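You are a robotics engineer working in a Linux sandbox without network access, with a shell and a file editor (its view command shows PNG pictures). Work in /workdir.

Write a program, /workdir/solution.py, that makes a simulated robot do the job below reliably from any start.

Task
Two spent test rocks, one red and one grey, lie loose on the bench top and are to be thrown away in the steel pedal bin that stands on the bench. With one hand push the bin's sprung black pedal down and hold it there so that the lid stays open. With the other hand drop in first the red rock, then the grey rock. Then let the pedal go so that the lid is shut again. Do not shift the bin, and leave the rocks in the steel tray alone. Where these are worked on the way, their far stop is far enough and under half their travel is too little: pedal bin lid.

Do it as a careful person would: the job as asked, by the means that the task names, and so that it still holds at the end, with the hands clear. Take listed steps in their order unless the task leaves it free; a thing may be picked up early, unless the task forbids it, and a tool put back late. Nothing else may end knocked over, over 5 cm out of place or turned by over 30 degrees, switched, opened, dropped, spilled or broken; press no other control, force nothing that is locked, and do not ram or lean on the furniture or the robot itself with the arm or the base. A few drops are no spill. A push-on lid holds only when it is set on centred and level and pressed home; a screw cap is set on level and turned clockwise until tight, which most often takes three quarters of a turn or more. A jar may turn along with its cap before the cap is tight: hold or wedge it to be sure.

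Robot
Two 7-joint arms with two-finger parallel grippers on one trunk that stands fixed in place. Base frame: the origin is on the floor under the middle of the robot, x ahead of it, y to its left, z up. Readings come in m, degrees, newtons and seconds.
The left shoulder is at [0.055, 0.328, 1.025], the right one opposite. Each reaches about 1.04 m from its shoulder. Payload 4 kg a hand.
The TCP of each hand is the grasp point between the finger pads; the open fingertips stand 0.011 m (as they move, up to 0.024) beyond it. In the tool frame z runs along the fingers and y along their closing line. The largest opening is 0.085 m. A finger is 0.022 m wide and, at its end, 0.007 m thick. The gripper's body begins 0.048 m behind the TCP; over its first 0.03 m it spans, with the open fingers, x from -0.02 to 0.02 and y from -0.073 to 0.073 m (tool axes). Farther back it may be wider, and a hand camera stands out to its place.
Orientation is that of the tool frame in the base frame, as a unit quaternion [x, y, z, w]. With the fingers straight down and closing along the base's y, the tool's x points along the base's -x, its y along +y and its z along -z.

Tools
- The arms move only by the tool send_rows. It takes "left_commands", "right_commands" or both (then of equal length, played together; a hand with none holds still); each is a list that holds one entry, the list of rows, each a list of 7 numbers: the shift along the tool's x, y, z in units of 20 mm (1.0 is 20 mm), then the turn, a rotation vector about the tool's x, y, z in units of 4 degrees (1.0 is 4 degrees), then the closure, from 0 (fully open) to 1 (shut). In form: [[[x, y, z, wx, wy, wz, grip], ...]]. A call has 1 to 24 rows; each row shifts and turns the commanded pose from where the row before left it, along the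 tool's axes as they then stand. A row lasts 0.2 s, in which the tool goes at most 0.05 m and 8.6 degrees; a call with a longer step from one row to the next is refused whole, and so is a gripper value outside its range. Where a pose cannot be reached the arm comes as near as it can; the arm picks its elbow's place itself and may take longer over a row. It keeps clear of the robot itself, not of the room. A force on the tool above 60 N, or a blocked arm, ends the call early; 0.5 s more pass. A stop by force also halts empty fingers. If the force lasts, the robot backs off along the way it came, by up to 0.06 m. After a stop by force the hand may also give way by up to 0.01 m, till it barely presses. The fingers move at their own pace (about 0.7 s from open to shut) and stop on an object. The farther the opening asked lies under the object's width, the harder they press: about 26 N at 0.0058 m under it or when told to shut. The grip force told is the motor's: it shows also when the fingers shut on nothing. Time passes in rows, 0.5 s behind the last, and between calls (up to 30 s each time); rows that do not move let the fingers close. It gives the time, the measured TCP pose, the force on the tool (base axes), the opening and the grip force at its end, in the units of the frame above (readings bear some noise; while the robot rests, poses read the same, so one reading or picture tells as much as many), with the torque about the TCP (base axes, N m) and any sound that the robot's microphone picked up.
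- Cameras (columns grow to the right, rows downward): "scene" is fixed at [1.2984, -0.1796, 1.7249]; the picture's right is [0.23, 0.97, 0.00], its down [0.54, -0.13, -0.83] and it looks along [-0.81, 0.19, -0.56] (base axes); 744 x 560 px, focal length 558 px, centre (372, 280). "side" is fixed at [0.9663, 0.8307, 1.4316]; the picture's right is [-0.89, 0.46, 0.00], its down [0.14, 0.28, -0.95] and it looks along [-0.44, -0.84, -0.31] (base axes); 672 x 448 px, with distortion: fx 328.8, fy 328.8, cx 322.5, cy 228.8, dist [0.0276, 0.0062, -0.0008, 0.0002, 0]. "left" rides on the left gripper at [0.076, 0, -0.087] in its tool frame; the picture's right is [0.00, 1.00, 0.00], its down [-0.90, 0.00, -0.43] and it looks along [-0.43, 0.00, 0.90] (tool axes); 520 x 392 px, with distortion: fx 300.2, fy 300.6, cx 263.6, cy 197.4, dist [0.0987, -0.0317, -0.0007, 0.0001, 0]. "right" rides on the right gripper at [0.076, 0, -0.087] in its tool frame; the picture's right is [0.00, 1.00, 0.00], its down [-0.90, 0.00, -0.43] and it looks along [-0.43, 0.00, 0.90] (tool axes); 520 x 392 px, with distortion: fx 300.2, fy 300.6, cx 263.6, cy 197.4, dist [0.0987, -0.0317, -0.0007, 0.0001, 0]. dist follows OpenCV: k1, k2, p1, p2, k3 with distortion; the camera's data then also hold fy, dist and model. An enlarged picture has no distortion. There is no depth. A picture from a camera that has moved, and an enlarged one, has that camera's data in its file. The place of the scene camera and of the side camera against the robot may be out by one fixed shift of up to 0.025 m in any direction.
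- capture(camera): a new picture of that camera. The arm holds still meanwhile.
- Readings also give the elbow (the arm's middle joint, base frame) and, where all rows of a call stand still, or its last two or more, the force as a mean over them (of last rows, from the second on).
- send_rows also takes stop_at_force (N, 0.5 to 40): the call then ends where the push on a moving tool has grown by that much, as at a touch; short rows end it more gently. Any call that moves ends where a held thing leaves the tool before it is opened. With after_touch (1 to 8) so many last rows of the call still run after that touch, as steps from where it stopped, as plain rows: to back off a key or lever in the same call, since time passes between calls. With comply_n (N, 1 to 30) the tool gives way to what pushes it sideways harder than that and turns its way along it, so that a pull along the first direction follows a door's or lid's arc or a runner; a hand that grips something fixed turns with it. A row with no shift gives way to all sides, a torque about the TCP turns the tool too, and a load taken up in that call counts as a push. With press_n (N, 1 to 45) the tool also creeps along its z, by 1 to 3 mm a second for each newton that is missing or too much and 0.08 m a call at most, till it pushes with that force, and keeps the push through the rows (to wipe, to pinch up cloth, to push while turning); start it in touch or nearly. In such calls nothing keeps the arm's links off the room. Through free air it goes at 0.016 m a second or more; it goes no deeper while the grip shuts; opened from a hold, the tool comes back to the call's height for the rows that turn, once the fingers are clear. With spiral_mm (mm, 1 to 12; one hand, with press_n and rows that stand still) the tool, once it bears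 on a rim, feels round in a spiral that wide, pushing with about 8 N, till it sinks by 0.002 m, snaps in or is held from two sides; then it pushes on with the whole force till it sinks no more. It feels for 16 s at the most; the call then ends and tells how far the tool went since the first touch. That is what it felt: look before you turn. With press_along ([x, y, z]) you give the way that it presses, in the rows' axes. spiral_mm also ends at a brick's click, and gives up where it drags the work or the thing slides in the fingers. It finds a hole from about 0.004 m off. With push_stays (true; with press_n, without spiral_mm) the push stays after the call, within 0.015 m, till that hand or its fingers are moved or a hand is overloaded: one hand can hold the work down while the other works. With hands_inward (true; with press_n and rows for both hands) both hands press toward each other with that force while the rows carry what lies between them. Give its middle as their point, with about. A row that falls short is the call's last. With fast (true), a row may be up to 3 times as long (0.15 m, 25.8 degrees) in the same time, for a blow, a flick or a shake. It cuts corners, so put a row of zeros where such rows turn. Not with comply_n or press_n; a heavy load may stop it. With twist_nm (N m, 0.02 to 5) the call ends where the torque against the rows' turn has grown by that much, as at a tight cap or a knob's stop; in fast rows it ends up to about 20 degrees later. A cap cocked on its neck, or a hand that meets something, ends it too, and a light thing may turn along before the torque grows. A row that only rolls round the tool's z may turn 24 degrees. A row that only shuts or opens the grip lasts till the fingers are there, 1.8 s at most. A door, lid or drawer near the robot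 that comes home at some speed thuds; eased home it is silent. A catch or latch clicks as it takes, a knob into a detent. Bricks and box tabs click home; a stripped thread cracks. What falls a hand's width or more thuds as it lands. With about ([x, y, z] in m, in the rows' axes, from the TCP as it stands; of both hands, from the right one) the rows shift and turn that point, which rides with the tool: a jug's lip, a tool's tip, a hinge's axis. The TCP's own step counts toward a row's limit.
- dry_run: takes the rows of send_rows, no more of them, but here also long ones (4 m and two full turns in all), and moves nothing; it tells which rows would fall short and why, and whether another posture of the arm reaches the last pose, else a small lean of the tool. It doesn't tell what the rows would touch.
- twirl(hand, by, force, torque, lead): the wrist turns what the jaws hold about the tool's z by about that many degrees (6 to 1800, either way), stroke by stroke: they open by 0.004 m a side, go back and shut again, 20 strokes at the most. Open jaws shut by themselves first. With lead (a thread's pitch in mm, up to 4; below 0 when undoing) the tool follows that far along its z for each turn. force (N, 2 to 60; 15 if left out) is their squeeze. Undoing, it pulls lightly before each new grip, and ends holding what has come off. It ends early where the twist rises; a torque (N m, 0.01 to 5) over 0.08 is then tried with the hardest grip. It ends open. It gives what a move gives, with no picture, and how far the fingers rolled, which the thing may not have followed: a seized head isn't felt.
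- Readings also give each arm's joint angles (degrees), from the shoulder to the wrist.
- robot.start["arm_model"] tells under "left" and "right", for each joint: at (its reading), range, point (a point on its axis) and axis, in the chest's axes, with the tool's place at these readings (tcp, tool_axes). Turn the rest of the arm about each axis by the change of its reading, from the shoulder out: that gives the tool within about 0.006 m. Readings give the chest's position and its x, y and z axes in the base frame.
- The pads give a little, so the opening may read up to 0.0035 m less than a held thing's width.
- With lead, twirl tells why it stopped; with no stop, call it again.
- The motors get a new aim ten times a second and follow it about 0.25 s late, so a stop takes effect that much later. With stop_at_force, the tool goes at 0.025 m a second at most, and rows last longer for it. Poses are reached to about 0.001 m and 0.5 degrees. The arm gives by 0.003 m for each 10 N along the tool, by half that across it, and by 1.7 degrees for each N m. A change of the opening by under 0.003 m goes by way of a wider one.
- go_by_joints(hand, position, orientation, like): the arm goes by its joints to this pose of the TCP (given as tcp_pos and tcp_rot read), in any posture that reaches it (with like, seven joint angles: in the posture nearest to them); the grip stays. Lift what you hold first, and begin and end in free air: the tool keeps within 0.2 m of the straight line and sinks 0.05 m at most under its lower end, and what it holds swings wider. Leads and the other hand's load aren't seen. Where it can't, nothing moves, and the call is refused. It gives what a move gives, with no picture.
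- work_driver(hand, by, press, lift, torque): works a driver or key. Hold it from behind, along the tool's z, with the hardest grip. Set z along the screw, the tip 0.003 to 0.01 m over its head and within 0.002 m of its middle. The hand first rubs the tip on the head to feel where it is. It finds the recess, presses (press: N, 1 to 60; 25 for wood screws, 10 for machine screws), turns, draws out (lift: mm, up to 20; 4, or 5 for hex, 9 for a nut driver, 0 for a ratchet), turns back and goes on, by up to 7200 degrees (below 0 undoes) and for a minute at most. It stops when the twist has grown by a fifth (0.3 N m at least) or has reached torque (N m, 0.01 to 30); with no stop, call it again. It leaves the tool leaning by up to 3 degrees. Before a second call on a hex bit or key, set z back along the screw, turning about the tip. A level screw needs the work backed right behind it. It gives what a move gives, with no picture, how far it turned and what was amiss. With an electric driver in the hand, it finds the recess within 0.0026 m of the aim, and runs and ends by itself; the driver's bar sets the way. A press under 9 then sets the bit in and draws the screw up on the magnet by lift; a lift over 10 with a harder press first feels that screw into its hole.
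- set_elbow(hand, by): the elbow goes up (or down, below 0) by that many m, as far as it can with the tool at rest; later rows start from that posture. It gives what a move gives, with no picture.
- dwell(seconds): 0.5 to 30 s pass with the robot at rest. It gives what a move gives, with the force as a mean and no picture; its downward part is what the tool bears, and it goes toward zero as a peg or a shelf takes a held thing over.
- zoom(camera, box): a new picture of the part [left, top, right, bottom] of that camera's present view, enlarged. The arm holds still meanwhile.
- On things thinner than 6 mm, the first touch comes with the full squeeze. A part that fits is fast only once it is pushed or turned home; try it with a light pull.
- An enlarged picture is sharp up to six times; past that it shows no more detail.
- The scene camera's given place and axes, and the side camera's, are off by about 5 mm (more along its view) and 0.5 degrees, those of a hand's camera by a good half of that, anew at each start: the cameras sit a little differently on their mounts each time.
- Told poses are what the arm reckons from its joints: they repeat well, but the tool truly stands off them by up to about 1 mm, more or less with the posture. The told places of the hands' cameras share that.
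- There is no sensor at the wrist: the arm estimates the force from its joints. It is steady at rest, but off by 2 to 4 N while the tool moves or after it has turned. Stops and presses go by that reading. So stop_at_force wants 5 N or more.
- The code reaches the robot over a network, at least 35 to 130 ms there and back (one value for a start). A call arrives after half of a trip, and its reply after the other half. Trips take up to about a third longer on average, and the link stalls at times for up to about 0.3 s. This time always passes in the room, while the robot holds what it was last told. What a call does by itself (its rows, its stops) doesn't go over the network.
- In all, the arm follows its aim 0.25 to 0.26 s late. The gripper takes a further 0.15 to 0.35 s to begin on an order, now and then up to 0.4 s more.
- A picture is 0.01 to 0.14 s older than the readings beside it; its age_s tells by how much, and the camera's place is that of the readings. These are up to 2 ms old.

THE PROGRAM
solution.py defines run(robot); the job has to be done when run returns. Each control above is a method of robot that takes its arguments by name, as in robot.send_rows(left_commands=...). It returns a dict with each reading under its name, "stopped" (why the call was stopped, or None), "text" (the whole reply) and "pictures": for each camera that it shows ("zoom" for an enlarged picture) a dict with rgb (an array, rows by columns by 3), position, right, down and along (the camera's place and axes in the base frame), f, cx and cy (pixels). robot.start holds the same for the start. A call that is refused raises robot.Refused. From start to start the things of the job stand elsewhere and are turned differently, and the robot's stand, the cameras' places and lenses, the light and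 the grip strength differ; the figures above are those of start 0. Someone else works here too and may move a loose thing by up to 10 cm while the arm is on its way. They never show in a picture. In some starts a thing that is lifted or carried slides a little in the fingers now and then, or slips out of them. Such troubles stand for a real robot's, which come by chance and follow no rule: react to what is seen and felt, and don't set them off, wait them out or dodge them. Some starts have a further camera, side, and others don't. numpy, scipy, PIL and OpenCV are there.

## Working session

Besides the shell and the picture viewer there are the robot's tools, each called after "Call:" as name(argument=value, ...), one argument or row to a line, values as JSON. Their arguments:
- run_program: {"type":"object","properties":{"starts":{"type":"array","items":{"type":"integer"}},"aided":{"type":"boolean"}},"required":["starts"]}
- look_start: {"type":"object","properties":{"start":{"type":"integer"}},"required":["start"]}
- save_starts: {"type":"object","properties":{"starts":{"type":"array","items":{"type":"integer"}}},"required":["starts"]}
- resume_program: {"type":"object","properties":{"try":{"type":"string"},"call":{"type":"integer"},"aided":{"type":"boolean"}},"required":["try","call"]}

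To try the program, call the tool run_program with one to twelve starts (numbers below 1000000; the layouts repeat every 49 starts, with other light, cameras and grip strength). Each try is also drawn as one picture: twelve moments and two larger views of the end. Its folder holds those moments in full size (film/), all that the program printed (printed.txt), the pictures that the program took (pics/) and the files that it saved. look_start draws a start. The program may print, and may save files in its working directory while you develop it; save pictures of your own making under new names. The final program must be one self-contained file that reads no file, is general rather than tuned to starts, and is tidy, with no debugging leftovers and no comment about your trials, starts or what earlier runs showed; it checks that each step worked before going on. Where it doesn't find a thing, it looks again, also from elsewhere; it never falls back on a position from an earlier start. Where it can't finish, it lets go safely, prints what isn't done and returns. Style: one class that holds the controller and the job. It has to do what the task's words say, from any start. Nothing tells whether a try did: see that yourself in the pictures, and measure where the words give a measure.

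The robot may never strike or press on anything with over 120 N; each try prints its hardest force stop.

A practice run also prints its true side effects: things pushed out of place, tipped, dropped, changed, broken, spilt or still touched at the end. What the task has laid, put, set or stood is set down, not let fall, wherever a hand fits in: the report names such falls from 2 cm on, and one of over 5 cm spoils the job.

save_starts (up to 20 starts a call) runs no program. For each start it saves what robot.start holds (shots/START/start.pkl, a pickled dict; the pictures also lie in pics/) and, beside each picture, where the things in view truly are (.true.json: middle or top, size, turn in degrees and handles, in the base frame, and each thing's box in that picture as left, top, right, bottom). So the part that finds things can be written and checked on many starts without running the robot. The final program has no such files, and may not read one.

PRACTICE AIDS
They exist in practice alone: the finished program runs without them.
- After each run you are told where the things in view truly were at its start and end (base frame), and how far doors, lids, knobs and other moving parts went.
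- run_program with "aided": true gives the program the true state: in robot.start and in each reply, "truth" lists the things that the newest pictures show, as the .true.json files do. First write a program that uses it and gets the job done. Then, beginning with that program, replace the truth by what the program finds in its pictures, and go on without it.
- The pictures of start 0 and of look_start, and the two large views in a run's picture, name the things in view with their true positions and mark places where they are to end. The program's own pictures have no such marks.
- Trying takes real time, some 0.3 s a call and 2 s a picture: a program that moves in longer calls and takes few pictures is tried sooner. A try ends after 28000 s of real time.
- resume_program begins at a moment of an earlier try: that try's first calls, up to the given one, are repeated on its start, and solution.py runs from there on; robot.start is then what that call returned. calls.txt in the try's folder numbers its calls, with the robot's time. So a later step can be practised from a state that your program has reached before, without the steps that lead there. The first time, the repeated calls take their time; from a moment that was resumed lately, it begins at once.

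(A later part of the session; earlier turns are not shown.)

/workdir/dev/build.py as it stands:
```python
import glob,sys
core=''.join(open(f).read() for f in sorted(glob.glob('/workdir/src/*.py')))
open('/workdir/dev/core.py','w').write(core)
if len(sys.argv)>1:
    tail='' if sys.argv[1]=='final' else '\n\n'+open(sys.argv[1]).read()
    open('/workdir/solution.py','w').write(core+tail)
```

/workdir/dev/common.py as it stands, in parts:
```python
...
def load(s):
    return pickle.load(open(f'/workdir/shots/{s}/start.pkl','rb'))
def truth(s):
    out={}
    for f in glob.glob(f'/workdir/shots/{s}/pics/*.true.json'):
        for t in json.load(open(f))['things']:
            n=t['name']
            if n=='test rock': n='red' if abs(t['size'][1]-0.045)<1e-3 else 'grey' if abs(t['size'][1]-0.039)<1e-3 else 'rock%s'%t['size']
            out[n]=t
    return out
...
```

```bash
cd /workdir && ls runs/040_start499334 && cut -c1-220 runs/040_start499334/log.txt | sed -n 1,140p
```

```text
calls.txt
film
film.png
log.txt
pics
printed.txt
solution.py
views.pkl
   2.6   1 > survey
   2.6   1   > find_bin
   2.6   2     look scene #0
   2.6   3     look right #1
   2.6   4     look left #2
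   2.6   5     look side #3
   2.6   5     spot_bin  -> [[0.632, -0.204], 3.505928]
  10.1   9     look right #4
  15.4  12     look right #5
  32.0  21     look left #6
  34.3  23     look left #7
  37.7  25     look left #8
  37.7  25     fit_bin  -> [0.627, -0.201, -3.097]
  37.7  25       match [0. 0.]
  40.9  27     look left #9
  40.9  27     fit_bin  -> [0.628, -0.201, -3.106]
  40.9  27       match [1. 1.]
  40.9  27   find_bin  -> None
  40.9  27   find_rock red  -> rock [0.42, -0.174]
  40.9  27   find_rock grey  -> rock [0.506, 0.083]
  40.9  27 survey  -> None
  40.9  27 > choose_tread
  40.9  27   plan_pick left 1 -> gap 0.025 cost 0.021 genes [-1.717, -0.339, -0.006]
  40.9  27   plan_pick left 1 -> gap 0.064 cost 0.002 genes [3.923, -0.035, 0.002]
  40.9  27   plan_pick right 1 -> gap 0.025 cost 0.023 genes [-1.719, -0.339, -0.007]
  40.9  27   plan_pick right 1 -> gap 0.064 cost 0.005 genes [-2.539, -0.042, 0.0]
  40.9  27   plan_drop left 1 -> gap 0.035 cost 0.017 genes [0.006, 0.023, 0.006, -0.657, 0.642, -2.807, 0.401, -0.419]
  40.9  27   plan_pick left 1 -> gap 0.064 cost 0.002 genes [3.927, -0.042, -0.001]
  40.9  27   plan_tread right 1 -> gap 0.026 cost 0.015 genes [0.16, -0.008, 1.337, 0.886, 1.788]
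  40.9  27   plan_drop left 1 -> gap 0.041 cost 0.020 genes [-0.022, -0.012, -0.029, -0.654, 0.747, 3.129, 0.305, -0.335]
  40.9  27   plan_pick left 1 -> gap 0.064 cost 0.002 genes [-2.357, -0.039, 0.0]
  40.9  27 choose_tread  -> gap 0.026 cost 0.015 genes [0.16, -0.008, 1.337, 0.886, 1.788]
  40.9  27   gaps [0.0463 0.0262 0.0262] [ -48.   57.  -43.  120.  -40.   24. -147.] right 0.0
  40.9  27 > dispose red
  40.9  27   barred red  -> True
  40.9  27   > fetch red
  51.4  28     set_opening left  -> 0.072
  51.4  28     plan_pick left 1 -> gap 0.025 cost 0.021 genes [-1.715, -0.343, -0.014]
  56.6  30     > pinch red
  56.6  31       look left #10
  56.6  31       find_rock red  -> rock [0.419, -0.171]
  59.9  33       look left #11
  59.9  33       find_rock red  -> rock [0.419, -0.171]
  64.8  35       set_opening left  -> 0.046
  66.3  36       set_opening left  -> 0.046
  68.9  37     pinch red  -> True
  68.9  37   fetch red  -> True
  68.9  37   > tread
  71.6  38     set_opening right  -> 0.000
  71.6  38     > step_aside left
  71.6  38       plan_aside left  -> gap 0.053 cost 0.034 genes [0.101, 0.19, 0.018, 2.283, 0.0, -1.629]
  76.4  40       LIKE [7.0, 47.0, -56.0, 81.0, 39.0, 73.0, -110.0] miss [21.0, -0.0, 10.0, 2.0, 7.0, -6.0, 11.0] elbow off 0.112
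  76.4  40       !! go_by_joints stopped (left hand): the held thing left the tool; the commanded pose is now the measured one [] [([0.375, -0.334, 1.299], [0.3, 1.1, -1.9], 0.0), ([0.428, -0.072, 0.889], [3.2, 2.0, -2.7
  76.4  40       go_to left  -> False
  76.4  40       travel left  -> False
  76.4  40     step_aside left  -> False
  76.4  40     EXC tread RuntimeError('the hand did not get to the pedal')
  76.4  40   EXC dispose RuntimeError('the hand did not get to the pedal')
  76.4  40 > stand_down
  85.8  45 stand_down  -> None
  85.8  45 > survey
  85.8  45   > find_bin
  85.8  46     look scene #12
  85.8  47     look right #13
  85.8  48     look left #14
  85.8  49     look side #15
  85.8  49     spot_bin  -> [[0.626, -0.204], 3.5231762]
  92.3  52     look right #16
  96.7  55     look right #17
 110.5  63     look left #18
 113.1  65     look left #19
 116.2  67     look left #20
 116.2  67     fit_bin  -> [0.626, -0.203, -3.114]
 116.2  67       match [0.28 0.28]
 119.8  69     look left #21
 119.8  69     fit_bin  -> [0.627, -0.202, -3.107]
 119.8  69       match [0.76 0.78]
 119.8  69   find_bin  -> None
 119.8  69   find_rock red  -> rock [0.43, -0.104]
 119.8  69   find_rock grey  -> rock [0.505, 0.08]
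 119.8  69 survey  -> None
 119.8  69 > choose_tread
 119.8  69   plan_pick left 1 -> gap 0.048 cost 0.006 genes [-2.707, -0.372, 0.015]
 119.8  69   plan_pick left 1 -> gap 0.063 cost 0.003 genes [-2.094, -0.085, 0.001]
 119.8  69   plan_pick right 1 -> gap 0.046 cost 0.010 genes [-2.708, -0.341, 0.019]
 119.8  69   plan_pick right 1 -> gap 0.063 cost 0.006 genes [-2.103, -0.082, 0.001]
 119.8  69   plan_drop left 1 -> gap 0.034 cost 0.019 genes [-0.018, -0.016, -0.007, -0.413, 0.764, 3.042, 0.316, 0.504]
 119.8  69   plan_pick left 1 -> gap 0.064 cost 0.003 genes [-2.095, -0.084, 0.0]
 119.8  69   plan_tread right 1 -> gap 0.028 cost 0.015 genes [0.163, 0.009, 1.322, 0.77, 1.77]
 119.8  69   plan_drop left 1 -> gap 0.031 cost 0.018 genes [0.0, 0.018, 0.008, -0.626, 0.664, -2.8, 0.788, -0.149]
 119.8  69   plan_pick left 1 -> gap 0.064 cost 0.003 genes [-2.093, -0.086, 0.0]
 119.8  69 choose_tread  -> gap 0.028 cost 0.015 genes [0.163, 0.009, 1.322, 0.77, 1.77]
 119.8  69   gaps [0.051  0.0285 0.0285] [ -34.   45.  -23.  122.  -58.   33. -133.] right 0.0
 119.8  69 > dispose red
 119.8  69   plan_pick left  -> gap 0.050 cost 0.006 genes [3.579, -0.401, 0.002]
 119.8  69   barred red  -> False
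 119.8  69   > tread
 130.2  70     set_opening right  -> 0.000
 130.2  70     > step_aside left
 130.2  70     step_aside left  -> True
 137.5  76     look right #22
 137.5  76     fit_bin  -> [0.627, -0.204, -3.112]
 137.5  76       match [1. 1.]
 146.8  78     !! send_rows None ['heard: click'] [([0.456, -0.228, 0.815], [0.6, 1.4, 8.9], 0.0), ([0.327, -0.163, 1.037], [-0.7, 1.7, 0.6], 0.0)]
 150.2  82     keep_pedal_down  -> None
 150.2  82       height -0.0025 [0.2, 0.4, 17.7]
 150.2  82   tread  -> None
 150.2  82   > fetch red
 150.2  82     keep_pedal_down  -> None
 150.2  82       height -0.0025 [0.2, 0.4, 17.7]
 152.6  83     set_opening left  -> 0.072
 152.6  83     plan_pick left 1 -> gap 0.048 cost 0.006 genes [3.577, -0.359, 0.01]
 154.9  84     > pinch red
 154.9  85       look left #23
 154.9  85       find_rock red  -> rock [0.432, -0.1]
 158.3  87       look left #24
 158.3  87       find_rock red  -> rock [0.433, -0.101]
 163.5  89       set_opening left  -> 0.042
 164.9  90       set_opening left  -> 0.042
 167.5  91     pinch red  -> True
 167.5  91   fetch red  -> True
 167.5  91   > drop red
 167.5  91     plan_drop left 1 -> gap 0.031 cost 0.018 genes [-0.0, 0.014, 0.007, -0.539, 0.666, 3.512, 0.514, 0.088]
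 176.5  96     keep_pedal_down  -> None
 176.5  96       height -0.0025 [0.2, 0.0, 17.5]
 176.5  97     look left #25
 176.5  97     lid_is_open left scene  -> True
 182.2  99     !! send_rows None ['heard: thud'] [([0.456, -0.228, 0.811], [0.7, -0.6, 17.4], 0.0), ([0.62, -0.186, 1.123], [2.6, -0.6, 0.9], 0.0603)]
 182.2  99     set_opening left  -> 0.060
 184.4 100   drop red  -> True
 184.4 100 dispose red  -> None
 184.4 100 > steady_bin
 196.0 110   WAVER 0.13 [17.4, 17.1, 17.1, 17.1, 17.3, 17.2, 17.0, 17.2, 17.3, 17.4]
 196.0 110 steady_bin  -> None
 196.0 110 > dispose grey
 196.0 110   > fetch grey
 196.0 110     keep_pedal_down  -> None
 196.0 110       height -0.0025 [0.9, -0.4, 17.4]
 197.8 111     set_opening left  -> 0.072
 197.8 111     plan_pick left 1 -> gap 0.063 cost 0.003 genes [-2.18, -0.051, 0.002]
```

```bash
cd /workdir && cat dev/true35.py && echo ------- && cat dev/opt35.py && echo ---- && cat dev/common.py && ls runs | grep -E "start(35|84|133)$"; ls shots | tr '\n' ' '
```

```text
from hmap import *
J=surveyed('../runs/010_start35')
# rectified views
for z,name in((.775,'a'),):
    ims=[]
    for v in (J.views[0],J.views[2],J.views[5]):
        g=level_grid((.65,-.45),(1.1,.25),.00125,z);px,seen=project(v,g);im=sample(v['rgb'],px)[:,:,::-1].copy();im[~seen]//=3
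        for x in np.arange(.7,1.1,.1): cv2.line(im,(0,int((x-.65)/.00125)),(560,int((x-.65)/.00125)),(0,255,0),1)
        for y in np.arange(-.4,.25,.1): cv2.line(im,(int((y+.45)/.00125),0),(int((y+.45)/.00125),400),(0,255,0),1)
        ims.append(im)
    cv2.imwrite('a.png',np.hstack(ims))
-------
from bench import *
from scipy.optimize import minimize
T=pickle.load(open('../runs/021_start35/truth.pkl','rb'))
J=cached('../runs/015_start35');J.bin=binpose(35)
def clut(P):
    x,y,z=np.moveaxis(P,-1,0);D=[]
    for t in T:
        if t['name'] in('pedal','pedal bin','pedal bin lid','test rock') or 'size' not in t: continue
        c,s=np.array(t['centre']),np.array(t['size']);r=np.hypot(x-c[0],y-c[1]);top=c[2]+s[2]/2
        if t['name']=='soil tamper': D.append(np.minimum(box_distance((r,z),(-1,0),(.016,top)),box_distance((r,z),(-1,0),(s[0]/2,.79))))
        elif 'rod' in t['name'] and 'rack' not in t['name'] or 'cup' in t['name']: D.append(box_distance((r,z),(-1,0),(s[0]/2,top)))
        else: h=np.array([s[1],s[0]])/2;D.append(box_distance((x,y,z),(c[0]-h[0],c[1]-h[1],0),(c[0]+h[0],c[1]+h[1],top)))
    D.append(box_distance((x,y,z),(.955,-.42,0),(1.15,-.24,.795)))
    return np.min(D,0)
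h=sys.argv[1];inside=float(sys.argv[2])
def parts_(v):
    q,op=v[None,:7],v[7]/10
    C,R=J.arm_balls(h,q,op);C,R=C[0,:-SHOULDER_BALLS],R[:-SHOULDER_BALLS]
    p,F,_,_=J.forward(h,q);tip=into_bin_frame(p[0]+lowest_tip(F,op)[0],J.bin)
    b=bin_distance(C,J.bin,LID_SWING,False)-R
    return b,clut(C)-R,(C[:,2]-R-BENCH_Z)[PAD_BALLS:],tip,C,R,F[0]
def cons(v):
    b,c,f,tip,*_=parts_(v)
    return 100*np.r_[b-v[8]/100,c-v[8]/100,f-v[8]/100,PEDAL_END-inside-tip[0],PEDAL_HALF_WIDTH-inside-tip[1],PEDAL_HALF_WIDTH-inside+tip[1],tip[0]-.135]
eq=lambda v:100*(parts_(v)[3][2]-(PEDAL_Z-PEDAL_TRAVEL))
J.clutter=np.full(MAP_SHAPE,.3)
res=[]
rng=np.random.default_rng(0)
lim=J.chain[h]['range']
for k in range(int(sys.argv[3])):
    op=rng.choice([0,.03,.06,.085])
    if k%6==0: base=J.plan_tread(h,op,1,arm=POST,rocks=[])['postures'][-1]
    q=base+rng.normal(size=7)*.1;q[6]=rng.uniform(-3,3);q[3]=max(q[3],.15)
    bd=[tuple(l) for l in lim]+[(0,.85),(-5,5)];bd[3]=(float(sys.argv[4]),2.5)
    r=minimize(lambda v:-v[8],np.r_[q,op*10,-2],method='SLSQP',bounds=bd,constraints=[{'type':'ineq','fun':cons},{'type':'eq','fun':eq}],options={'maxiter':80})
    if cons(r.x).min()>-.03 and abs(eq(r.x))<.03: res.append(r.x)
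res.sort(key=lambda v:-v[8]);last=[]
for v in res:
    if any(abs(v[8]-w[8])<.02 and abs(v[7]-w[7])<.1 for w in last): continue
    last.append(v)
    b,c,f,tip,C,R,F=parts_(v);g=v[8]/100+.0007
    print(h,'gap %.1f mm op %.3f'%(v[8]*10,v[7]/10),np.degrees(v[:7]).round(),'tip',tip.round(3),'z',F[:,2].round(2),'x',F[:,0].round(2),'bin',np.flatnonzero(b<g),'clut',np.flatnonzero(c<g),'bench',np.flatnonzero(f<g)+PAD_BALLS,flush=True)
    if len(last)>5: break
pickle.dump(res,open('opt35_%s.pkl'%h,'wb'))
----
import pickle,json,glob,os
import numpy as np
def load(s):
    return pickle.load(open(f'/workdir/shots/{s}/start.pkl','rb'))
def truth(s):
    out={}
    for f in glob.glob(f'/workdir/shots/{s}/pics/*.true.json'):
        for t in json.load(open(f))['things']:
            n=t['name']
            if n=='test rock': n='red' if abs(t['size'][1]-0.045)<1e-3 else 'grey' if abs(t['size'][1]-0.039)<1e-3 else 'rock%s'%t['size']
            out[n]=t
    return out
def starts(): return sorted(int(x) for x in os.listdir('/workdir/shots'))
import cv2
def project(c,P):
    d=np.asarray(P,float)-c['position'];z=d@c['along'];zz=np.maximum(z,1e-3)
    x=(d@c['right'])/zz;y=(d@c['down'])/zz
    k1,k2,p1,p2,k3=c.get('dist',np.zeros(5));r2=np.minimum(x*x+y*y,2.0);g=1+r2*(k1+r2*(k2+r2*k3))
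    u=x*g+2*p1*x*y+p2*(r2+2*x*x);v=y*g+p1*(r2+2*y*y)+2*p2*x*y
    uv=np.stack([c['cx']+c['f']*u,c['cy']+c.get('fy',c['f'])*v],-1)
    h,w=c['rgb'].shape[:2]
    return uv,(z>.02)&(uv[...,0]>0)&(uv[...,0]<w-1)&(uv[...,1]>0)&(uv[...,1]<h-1)
def binpose(s):
    t=truth(s);b=t['pedal bin'];l=t['pedal bin lid'];d=np.array(l['handles'][0])-l['pivot']
    return np.array([b['centre'][0],b['centre'][1],np.arctan2(d[1],d[0])])
005_start35
010_start35
012_start35
015_start35
015_start84
021_start35
022_start133
022_start35
022_start84
0 1 10 11 12 13 14 15 16 17 18 19 2 20 21 22 23 24 25 26 27 28 29 3 30 31 32 33 34 35 36 37 38 4 5 6 7 8 9 
```

View /workdir/dev/35.png

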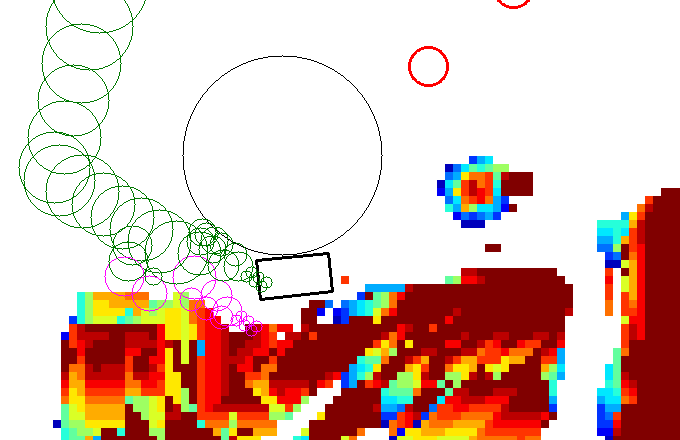

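```bash
cd /workdir && ls shots/35/pics runs/022_start35 runs/022_start35/film && cat runs/022_start35/printed.txt && python3 - <<'E'
import pickle
T=pickle.load(open('runs/021_start35/truth.pkl','rb'))
for t in T: print(t['name'],t.get('centre'),t.get('size'),t.get('turn'))
E
```

```text
runs/022_start35:
calls.txt
film
film.png
log.txt
pics
printed.txt
solution.py
views.pkl

runs/022_start35/film:
00_0s.png
01_14s.png
02_31s.png
03_77s.png
04_98s.png
05_122s.png
06_136s.png
07_162s.png
08_225s.png
09_267s.png
10_309s.png
11_381s.png

shots/35/pics:
000_left.json
000_left.png
000_left.true.json
000_right.json
000_right.png
000_right.true.json
000_scene.json
000_scene.png
000_scene.true.json
000_side.json
000_side.png
000_side.true.json
STOP t=108 stopped in row 1 (left hand): the arm was blocked (hand on something outside); the command
Setback: the pedal could not be held down.
Setback: the pedal could not be held down.
STOP t=369 stopped in row 15 (left hand): the force on the tool changed by as much as was asked; the 
Setback: the way to the pedal is blocked.
Not done: not in the bin: the red rock, the grey rock
pedal bin lid [0.746, -0.149, 1.138] None None
test rock [0.634, 0.034, 0.789] [0.048, 0.045, 0.028] None
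pedal bin [0.745, -0.149, 0.947] [0.25, 0.25, 0.345] None
test rock [0.533, 0.138, 0.789] [0.049, 0.039, 0.029] None
sleeved rod [0.96, 0.1, 0.855] [0.023, 0.023, 0.144] None
soil tamper [0.79, 0.094, 0.842] [0.07, 0.07, 0.135] None
sleeved rod [0.96, -0.02, 0.855] [0.023, 0.023, 0.144] None
sleeved rod [1.02, 0.04, 0.855] [0.023, 0.023, 0.144] None
sleeved rod [1.02, 0.1, 0.855] [0.023, 0.023, 0.144] None
sleeved rod [1.02, -0.02, 0.855] [0.023, 0.023, 0.144] None
sleeved rod [1.02, 0.16, 0.855] [0.023, 0.023, 0.144] None
rod rack [0.99, 0.07, 0.796] [0.25, 0.13, 0.042] None
pedal [0.894, -0.133, 0.814] None None
weighing cup [1.03, -0.16, 0.815] [0.08, 0.078, 0.08] None
soil scoop [1.16, 0.05, 0.796] [0.219, 0.075, 0.041] None
soil cup [1.17, -0.15, 0.823] [0.084, 0.082, 0.095] None
```

Call:
look_start(
  start=35,
)

```text
t: 0.0
left_tcp_pos: [0.3737, 0.3351, 1.1292]
left_tcp_rot: [0.001, 1.0, 0.0, 0.0]
left_ft_force: [0.0, 0.0, 0.0]
left_wrist_torque: [0.0, 0.0, 0.0]
left_gripper_width: 0.0853
left_grip_force: 0.1
left_joint angles: [-106.5, -14.7, -83.4, 89.8, -14.6, 91.8, -157.1]
left_elbow: [0.081, 0.219, 1.4298]
right_tcp_pos: [0.3741, -0.3357, 1.1299]
right_tcp_rot: [0.0, 1.0, 0.0, 0.002]
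right_ft_force: [0.0, 0.0, 0.0]
right_wrist_torque: [0.0, 0.0, 0.0]
right_gripper_width: 0.0853
right_grip_force: 0.1
right_joint angles: [-109.7, -21.9, -76.3, 89.8, -21.4, 95.1, -147.6]
right_elbow: [0.1052, -0.173, 1.4131]
chest position: [-0.0, -0.0, 1.0248]
chest axes: [[1.0, 0.0, 0.0], [0.0, 1.0, 0.0], [0.0, 0.0, 1.0]]
pictures: runs/041_start35/pics/000_scene.png, runs/041_start35/pics/000_right.png, runs/041_start35/pics/000_left.png, runs/041_start35/pics/000_side.png
```

View /workdir/runs/041_start35/pics/000_scene.png

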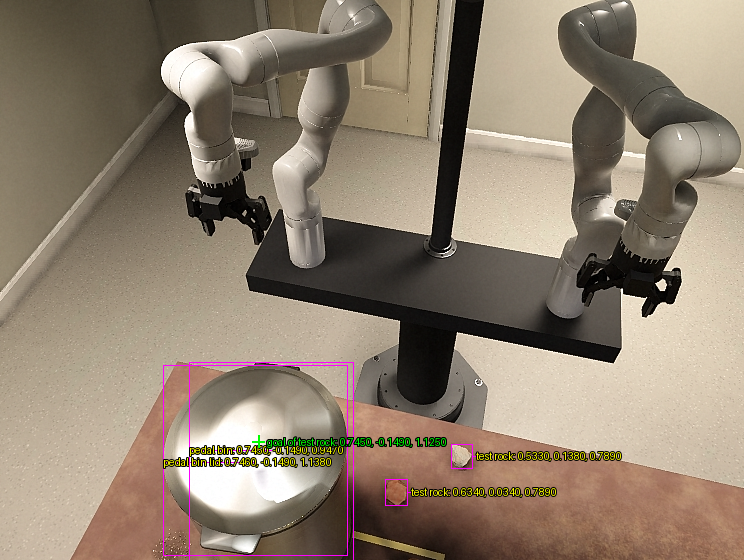

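View /workdir/runs/041_start35/pics/000_side.png

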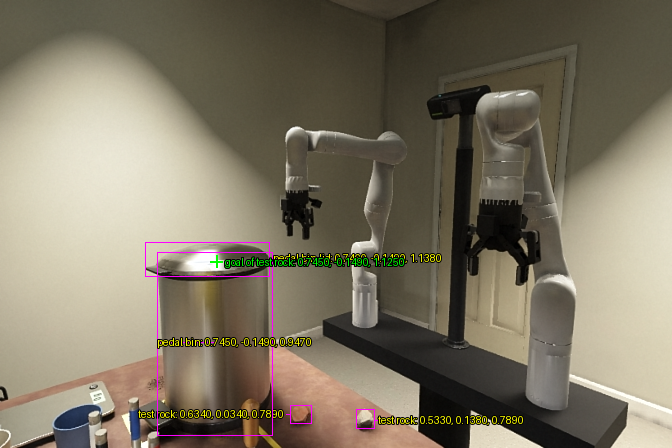

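```bash
cd /workdir/dev && export OMP_NUM_THREADS=1 OPENBLAS_NUM_THREADS=1 && cat bench.py && (timeout 500 python3 opt35.py right 0.004 36 0.15 > o1.txt 2>&1 & timeout 500 python3 opt35.py left 0.004 36 0.15 > o2.txt 2>&1; wait); cat o1.txt o2.txt
```

```text
import sys,importlib,time,os
from hmap import *
import core
def cached(d):
    f='cache/%s.pkl'%d.split('/')[-1]
    if not os.path.exists(f):
        J=surveyed(d);st=pickle.load(open(d+'/views.pkl','rb'))
        pickle.dump((st[0],st[1][0][2],J.bin,J.rocks,J.clutter,J.inland,J.floor),open(f,'wb'))
    st,state,b,rocks,cl,inl,fl=pickle.load(open(f,'rb'))
    J=RockDisposal(R(st));J.state=dict(state);J.bin,J.rocks,J.clutter,J.inland,J.floor=b,rocks,cl,inl,fl
    return J
def put(J,h,q,op=None):
    p,f,_,_=J.forward(h,q[None]);J.state[h+'_joint angles']=np.degrees(q);J.state[h+'_tcp_pos']=p[0];J.state[h+'_tcp_rot']=Rotation.from_matrix(f[0]).as_quat()
    if op is not None: J.state[h+'_gripper_width']=op;J.opening[h]=op
def go(J,h,q):
    w=J.world(h);path=J.route(h,J.joints(h),q,w)
    if path is None: put(J,h,q);return 'NOROUTE'
    Q=np.vstack([J.between(a,b) for a,b in zip(path,path[1:])]);P=J.forward(h,Q)[0]
    n=sum(len(J.legs(h,a,b,w)) for a,b in zip(path,path[1:]));put(J,h,q)
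    s='%d/%.1f'%(n,np.linalg.norm(np.diff(P,axis=0),axis=1).sum())
    if w['loaded']: s+=' z%.2f e%.2f'%(P[:,2].max(),J.edge_distance(P).min())
    return s
def plan_all(d):
    J=cached(d);t=time.process_time();o=[]
    if len(J.rocks)<2: return 'rocks missing'
    try: tp=J.choose_tread(HANDS)
    except RuntimeError as e: return str(e)
    T,P=J.treader,J.picker;early=J.barred('red',tp)
    o.append('%s%s %.3f'%(T[0],'o' if tp['world']['opening'] else '',tp['gap']))
    def tread():
        put(J,T,J.joints(T),tp['world']['opening']);o.append('T(%s)'%go(J,T,tp['postures'][0]));put(J,T,tp['postures'][-1]);J.treading=True
    for n in ROCKS:
        if n=='red' and not early: tread()
        put(J,P,J.joints(P),ROCK_OPENING);pp=J.best_of(J.plan_pick,P,J.rocks[n]);o.append('pick %.3f (%s)'%(pp['gap'],go(J,P,pp['postures'][0])))
        J.rocks.pop(n);J.carrier=P;put(J,P,J.joints(P),.04)
        if n=='red' and early:
            way=np.vstack([np.linspace(J.joints(T),tp['postures'][0],4),tp['postures'][-1]]);ch=dict(arm=J.standing_arm(T,way),lid=LID_SWING)
            if J.gap(P,J.joints(P)[None],J.world(P,**ch))[0]<=.04: o.append('aside(%s)'%go(J,P,J.plan_aside(P,**ch)['postures'][0]))
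            tread()
        dp=J.best_of(J.plan_drop,P);o.append('drop %.3f r%.3f (%s)'%(dp['gap'],np.hypot(*dp['genes'][:2]),go(J,P,dp['postures'][0])));J.carrier=None
    return ' '.join(o)+' %.0fs'%(time.process_time()-t)
if __name__=='__main__':
    os.makedirs('cache',exist_ok=True)
    D={}
    for d in sorted(glob.glob('../runs/009_start*')+glob.glob('../runs/01[0-3]_start*')):
        if os.path.exists(d+'/views.pkl'): D[int(d.split('start')[1])%49]=d
    ks=sorted(D)[int(sys.argv[1])::2] if len(sys.argv)==2 else list(map(int,sys.argv[2:]))
    for k in ks: print('%2d'%k,plan_all(D[k]),flush=True)
right gap 2.3 mm op 0.084 [  -4.   92.   44.    9. -112.   65.  -43.] tip [ 0.17  -0.041  0.79 ] z [ 0.51  0.76 -0.41] x [ 0.48 -0.64 -0.6 ] bin [20 21 26 27] clut [] bench []
right gap 2.0 mm op 0.084 [ -9.  95. -76.   9.  11.  57. -48.] tip [ 0.17  -0.041  0.79 ] z [ 0.51  0.76 -0.4 ] x [ 0.48 -0.64 -0.6 ] bin [20 21 26 27] clut [] bench []
right gap 1.0 mm op 0.085 [  -5.   95.   58.    9. -130.   63.   98.] tip [ 0.17  -0.041  0.79 ] z [ 0.56  0.74 -0.36] x [0.11 0.37 0.92] bin [13 14] clut [] bench []
right gap 0.7 mm op 0.085 [-10.  96. -40.   9. -32.  55.  99.] tip [ 0.17  -0.041  0.79 ] z [ 0.57  0.74 -0.36] x [0.11 0.37 0.92] bin [13 14] clut [] bench []
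right gap 0.5 mm op 0.085 [-11.  98. -68.   9.  -8.  56. 125.] tip [ 0.17  -0.041  0.79 ] z [ 0.55  0.78 -0.29] x [-0.3   0.51  0.81] bin [12 13 33 37] clut [] bench []
right gap -1.5 mm op 0.000 [  -5.   97.   72.    9. -147.   73.   43.] tip [ 0.17  -0.041  0.79 ] z [ 0.45  0.84 -0.31] x [ 0.79 -0.21  0.58] bin [14 18] clut [] bench [22]
left gap 4.9 mm op 0.043 [ 19.  88.  39.   9. -84.  47. -78.] tip [0.17  0.041 0.79 ] z [ 0.5  -0.65 -0.57] x [ 0.28  0.75 -0.61] bin [14 18] clut [21 31] bench []
left gap 4.7 mm op 0.044 [  14.   92.  -83.    9. -134.  -42.   91.] tip [0.17  0.041 0.789] z [ 0.51 -0.65 -0.57] x [ 0.28  0.75 -0.6 ] bin [14 18] clut [21 31] bench []
left gap 2.1 mm op 0.000 [ 14.  91. -71.   9.  34.  44.  -3.] tip [0.17  0.041 0.79 ] z [ 0.47 -0.64 -0.61] x [0.86 0.15 0.49] bin [22 26] clut [31 37] bench []
left gap -0.5 mm op 0.035 [  21.   91.   95.    9. -138.   51.   83.] tip [0.169 0.041 0.79 ] z [ 0.49 -0.65 -0.58] x [-0.04 -0.68  0.73] bin [22 35] clut [13 31] bench []
left gap -0.9 mm op 0.036 [ 14.  90. -46.   9.   5.  41.  79.] tip [0.17  0.041 0.79 ] z [ 0.5  -0.65 -0.57] x [-0.02 -0.68  0.74] bin [22 35] clut [13 31] bench []
left gap -3.1 mm op 0.000 [  13.   92.  -67.    9. -153.  -44.    9.] tip [0.17  0.041 0.79 ] z [ 0.46 -0.66 -0.59] x [-0.82 -0.05 -0.57] bin [14 37] clut [31] bench []
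```

```bash
cd /workdir && cut -c1-230 runs/022_start35/log.txt | sed -n 18,75p
```

```text
  45.5  29   find_bin  -> None
  45.5  29   find_rock red  -> rock [0.634, 0.033]
  45.5  29   find_rock grey  -> rock [0.535, 0.137]
  45.5  29 survey  -> None
  45.5  29 > choose_tread
  45.5  29   plan_pick left 1 -> gap 0.040 cost 0.009 genes [-1.588, -0.299, -0.017]
  45.5  29   plan_pick left 1 -> gap 0.055 cost 0.005 genes [-3.928, -0.007, 0.006]
  45.5  29   plan_pick right 1 -> gap 0.041 cost 0.011 genes [-1.599, -0.299, -0.02]
  45.5  29   plan_pick right 1 -> gap 0.055 cost 0.008 genes [-0.792, -0.064, -0.006]
  45.5  29   plan_drop left 1 -> gap 0.023 cost 0.033 genes [0.006, 0.052, -0.033, -1.384, 1.322, 3.157, 0.623, 0.561]
  45.5  29   plan_pick left 1 -> gap 0.064 cost 0.004 genes [-3.928, -0.002, -0.002]
  45.5  29   plan_tread right 1 -> gap -0.013 cost 0.091 genes [0.166, -0.04, -2.198, 1.137, 4.0]
  45.5  29   plan_tread right 2 -> gap -0.013 cost 0.091 genes [0.153, -0.037, -2.125, 1.171, -2.122]
  45.5  29   plan_tread right 3 -> gap -0.009 cost 0.086 genes [0.168, -0.041, -2.209, 1.205, -2.191]
  45.5  29   plan_drop right 1 -> gap 0.007 cost 0.053 genes [0.029, -0.064, -0.024, 1.344, 1.255, -0.152, 0.03, 0.359]
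  45.5  29   plan_drop right 2 -> gap 0.025 cost 0.039 genes [0.021, -0.055, -0.056, 1.374, 1.545, -0.286, 0.001, 0.03]
  45.5  29   plan_pick right 1 -> gap 0.064 cost 0.007 genes [-0.816, -0.053, 0.003]
  45.5  29   plan_tread left 1 -> gap -0.015 cost 0.084 genes [0.164, 0.04, 2.183, 0.925, -3.965]
  45.5  29   plan_tread left 2 -> gap -0.015 cost 0.084 genes [0.162, 0.041, 2.169, 0.925, 2.298]
  45.5  29   plan_tread left 3 -> gap -0.015 cost 0.085 genes [0.165, 0.04, 2.186, 0.923, 2.329]
  45.5  29   plan_drop left 1 -> gap 0.017 cost 0.032 genes [0.036, 0.031, -0.005, -1.152, 1.069, 0.322, 0.886, 0.592]
  45.5  29   plan_pick left 1 -> gap 0.064 cost 0.004 genes [2.355, -0.004, 0.001]
  45.5  29   plan_tread right 1 -> gap -0.018 cost 0.109 genes [0.156, -0.041, -2.256, 0.948, -0.677]
  45.5  29   plan_tread right 2 -> gap -0.015 cost 0.099 genes [0.163, -0.039, -2.282, 1.158, -0.741]
  45.5  29   plan_tread right 3 -> gap -0.015 cost 0.099 genes [0.162, -0.036, -2.258, 1.225, -0.738]
  45.5  29   plan_drop right 1 -> gap 0.018 cost 0.050 genes [0.032, -0.066, -0.047, 1.336, 1.606, 3.176, 0.359, -0.153]
  45.5  29   plan_pick right 1 -> gap 0.064 cost 0.007 genes [-0.791, -0.044, -0.0]
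  45.5  29   plan_tread left 1 -> gap -0.013 cost 0.092 genes [0.157, 0.041, 2.216, 0.967, 0.62]
  45.5  29   plan_tread left 2 -> gap -0.013 cost 0.091 genes [0.158, 0.041, 2.232, 0.971, 0.64]
  45.5  29   plan_tread left 3 -> gap -0.013 cost 0.092 genes [0.163, 0.041, 2.285, 0.99, 0.68]
  45.5  29   plan_drop left 1 -> gap 0.023 cost 0.035 genes [0.009, 0.055, -0.038, -1.476, 1.291, 0.25, 0.368, -0.027]
  45.5  29   plan_pick left 1 -> gap 0.064 cost 0.004 genes [-3.928, -0.002, 0.002]
  45.5  29   plan_tread right 1 -> gap -0.005 cost 0.084 genes [0.164, -0.04, -2.244, 1.147, -0.786]
  45.5  29   plan_tread right 2 -> gap -0.005 cost 0.085 genes [0.162, -0.039, -2.218, 1.193, -0.785]
  45.5  29   plan_tread right 3 -> gap -0.007 cost 0.085 genes [0.161, -0.041, -2.228, 1.192, -0.776]
  45.5  29   plan_drop right 1 -> gap 0.016 cost 0.047 genes [0.049, -0.045, -0.032, 1.235, 1.329, 2.824, 0.844, -0.402]
  45.5  29   plan_pick right 1 -> gap 0.064 cost 0.007 genes [-0.793, -0.036, 0.0]
  45.5  29   plan_tread left 1 -> gap -0.002 cost 0.076 genes [0.165, 0.041, 2.2, 1.018, 0.774]
  45.5  29   plan_tread left 2 -> gap -0.001 cost 0.072 genes [0.165, 0.041, 2.178, 1.021, 0.761]
  45.5  29   plan_tread left 3 -> gap -0.001 cost 0.073 genes [0.161, 0.039, 2.142, 1.025, 0.714]
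  45.5  29   plan_drop right 1 -> gap 0.019 cost 0.043 genes [0.031, -0.06, -0.038, 1.311, 1.48, -0.182, 0.449, -0.408]
  45.5  29   plan_pick right 1 -> gap 0.042 cost 0.022 genes [-3.928, 0.618, -0.022]
  45.5  29   plan_tread left 1 -> gap -0.026 cost 0.120 genes [0.153, 0.036, 2.064, 1.363, -1.551]
  45.5  29   plan_tread left 2 -> gap -0.025 cost 0.118 genes [0.159, 0.038, 2.09, 1.288, -2.078]
  45.5  29   plan_tread left 3 -> gap -0.024 cost 0.114 genes [0.157, 0.038, 2.055, 1.301, 1.809]
  45.5  29 choose_tread  -> gap -0.001 cost 0.072 genes [0.165, 0.041, 2.178, 1.021, 0.761]
  45.5  29   gaps [-0.0022 -0.0159 -0.0159] [ 12.  85. -29.  22. -20.  30. -76.] left 0.06 0.015
  45.5  29 > dispose red
  45.5  29   plan_pick right  -> gap 0.035 cost 0.015 genes [-1.391, -0.482, 0.008]
  45.5  29   barred red  -> False
  45.5  29   > tread
  77.4  30     set_opening left  -> 0.060
  77.4  30     > step_aside right
  77.4  30       plan_aside right  -> gap 0.132 cost 0.003 genes [0.01, -0.037, -0.097, -1.926, 0.0, 3.841]
  82.0  33     step_aside right  -> True
  89.1  38     look left #10
  89.1  38     fit_bin  -> [0.742, -0.148, 0.084]
  89.1  38       match [0.95 1.  ]
```

```bash
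cd /workdir && python3 dev/build.py final && rm -f log.txt && python3 -m py_compile solution.py && awk 'length>110' solution.py | wc -l && wc -l solution.py && grep -nE "open\(|pickle|truth|aided|print\(|import " solution.py && tail -5 solution.py && md5sum solution.py && cp solution.py dev/final_candidate.py && python3 - <<'E'
import glob,random,ast,re
tried={int(d.split('start')[1]) for d in glob.glob('/workdir/runs/*_start*')}
random.seed(20241223)
L=list(range(49));random.shuffle(L);S=[]
for l in L:
    while True:
        s=random.randrange(1,20400)*49+l
        if s not in tried and s<1000000: break
    S.append(s)
for i in range(0,49,12): print(S[i:i+12],[s%49 for s in S[i:i+12]])
src=open('/workdir/solution.py').read();t=ast.parse(src)
names=[n.name for n in ast.walk(t) if isinstance(n,ast.FunctionDef)]+[x.id for n in t.body if isinstance(n,ast.Assign) for tt in n.targets for x in ast.walk(tt) if isinstance(x,ast.Name)]
print('unused:',[n for n in names if len(re.findall(r'\b%s\b'%n,src))<2])
E
```

```text
0
1412 solution.py
7:import cv2
8:import numpy as np
9:from scipy import ndimage
10:from scipy.spatial.transform import Rotation
1036:    def lid_is_open(self, *cameras):
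1316:            if self.lid_is_open(hand, "scene") is False:
1336:        print(f"The {name} rock left the hand at the bin's mouth and is nowhere on the bench.")
1380:            print("Not done: not in the bin:", ", ".join(f"the {name} rock" for name in self.to_do))
1382:        lid_open = self.lid_is_open("scene", *HANDS)
1385:            lid_open = self.lid_is_open(*HANDS)
1387:        print({False: "Done: both rocks are in the bin and its lid is shut.",
1404:                print(f"Setback: {reason}.")
        self.report()


def run(robot):
    RockDisposal(robot).do_job()
053e7dcda223398c4952f870c593bc4d  solution.py
[146394, 240118, 868221, 945657, 312870, 386682, 745922, 128948, 142757, 868181, 898541, 986954] [31, 18, 39, 6, 5, 23, 44, 29, 20, 48, 28, 45]
[681176, 899719, 120531, 651227, 24399, 79537, 824316, 638687, 768263, 174523, 92057, 997176] [27, 30, 40, 17, 46, 10, 38, 21, 41, 34, 35, 26]
[651959, 307134, 686303, 769343, 641079, 581449, 91631, 547088, 568179, 349521, 61544, 324240] [14, 2, 9, 43, 12, 15, 1, 3, 24, 4, 0, 7]
[629658, 311705, 916801, 773550, 774786, 803668, 810346, 654329, 215328, 168977, 255229, 42986] [8, 16, 11, 36, 47, 19, 33, 32, 22, 25, 37, 13]
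[875427] [42]
unused: ['run', '__init__']
```

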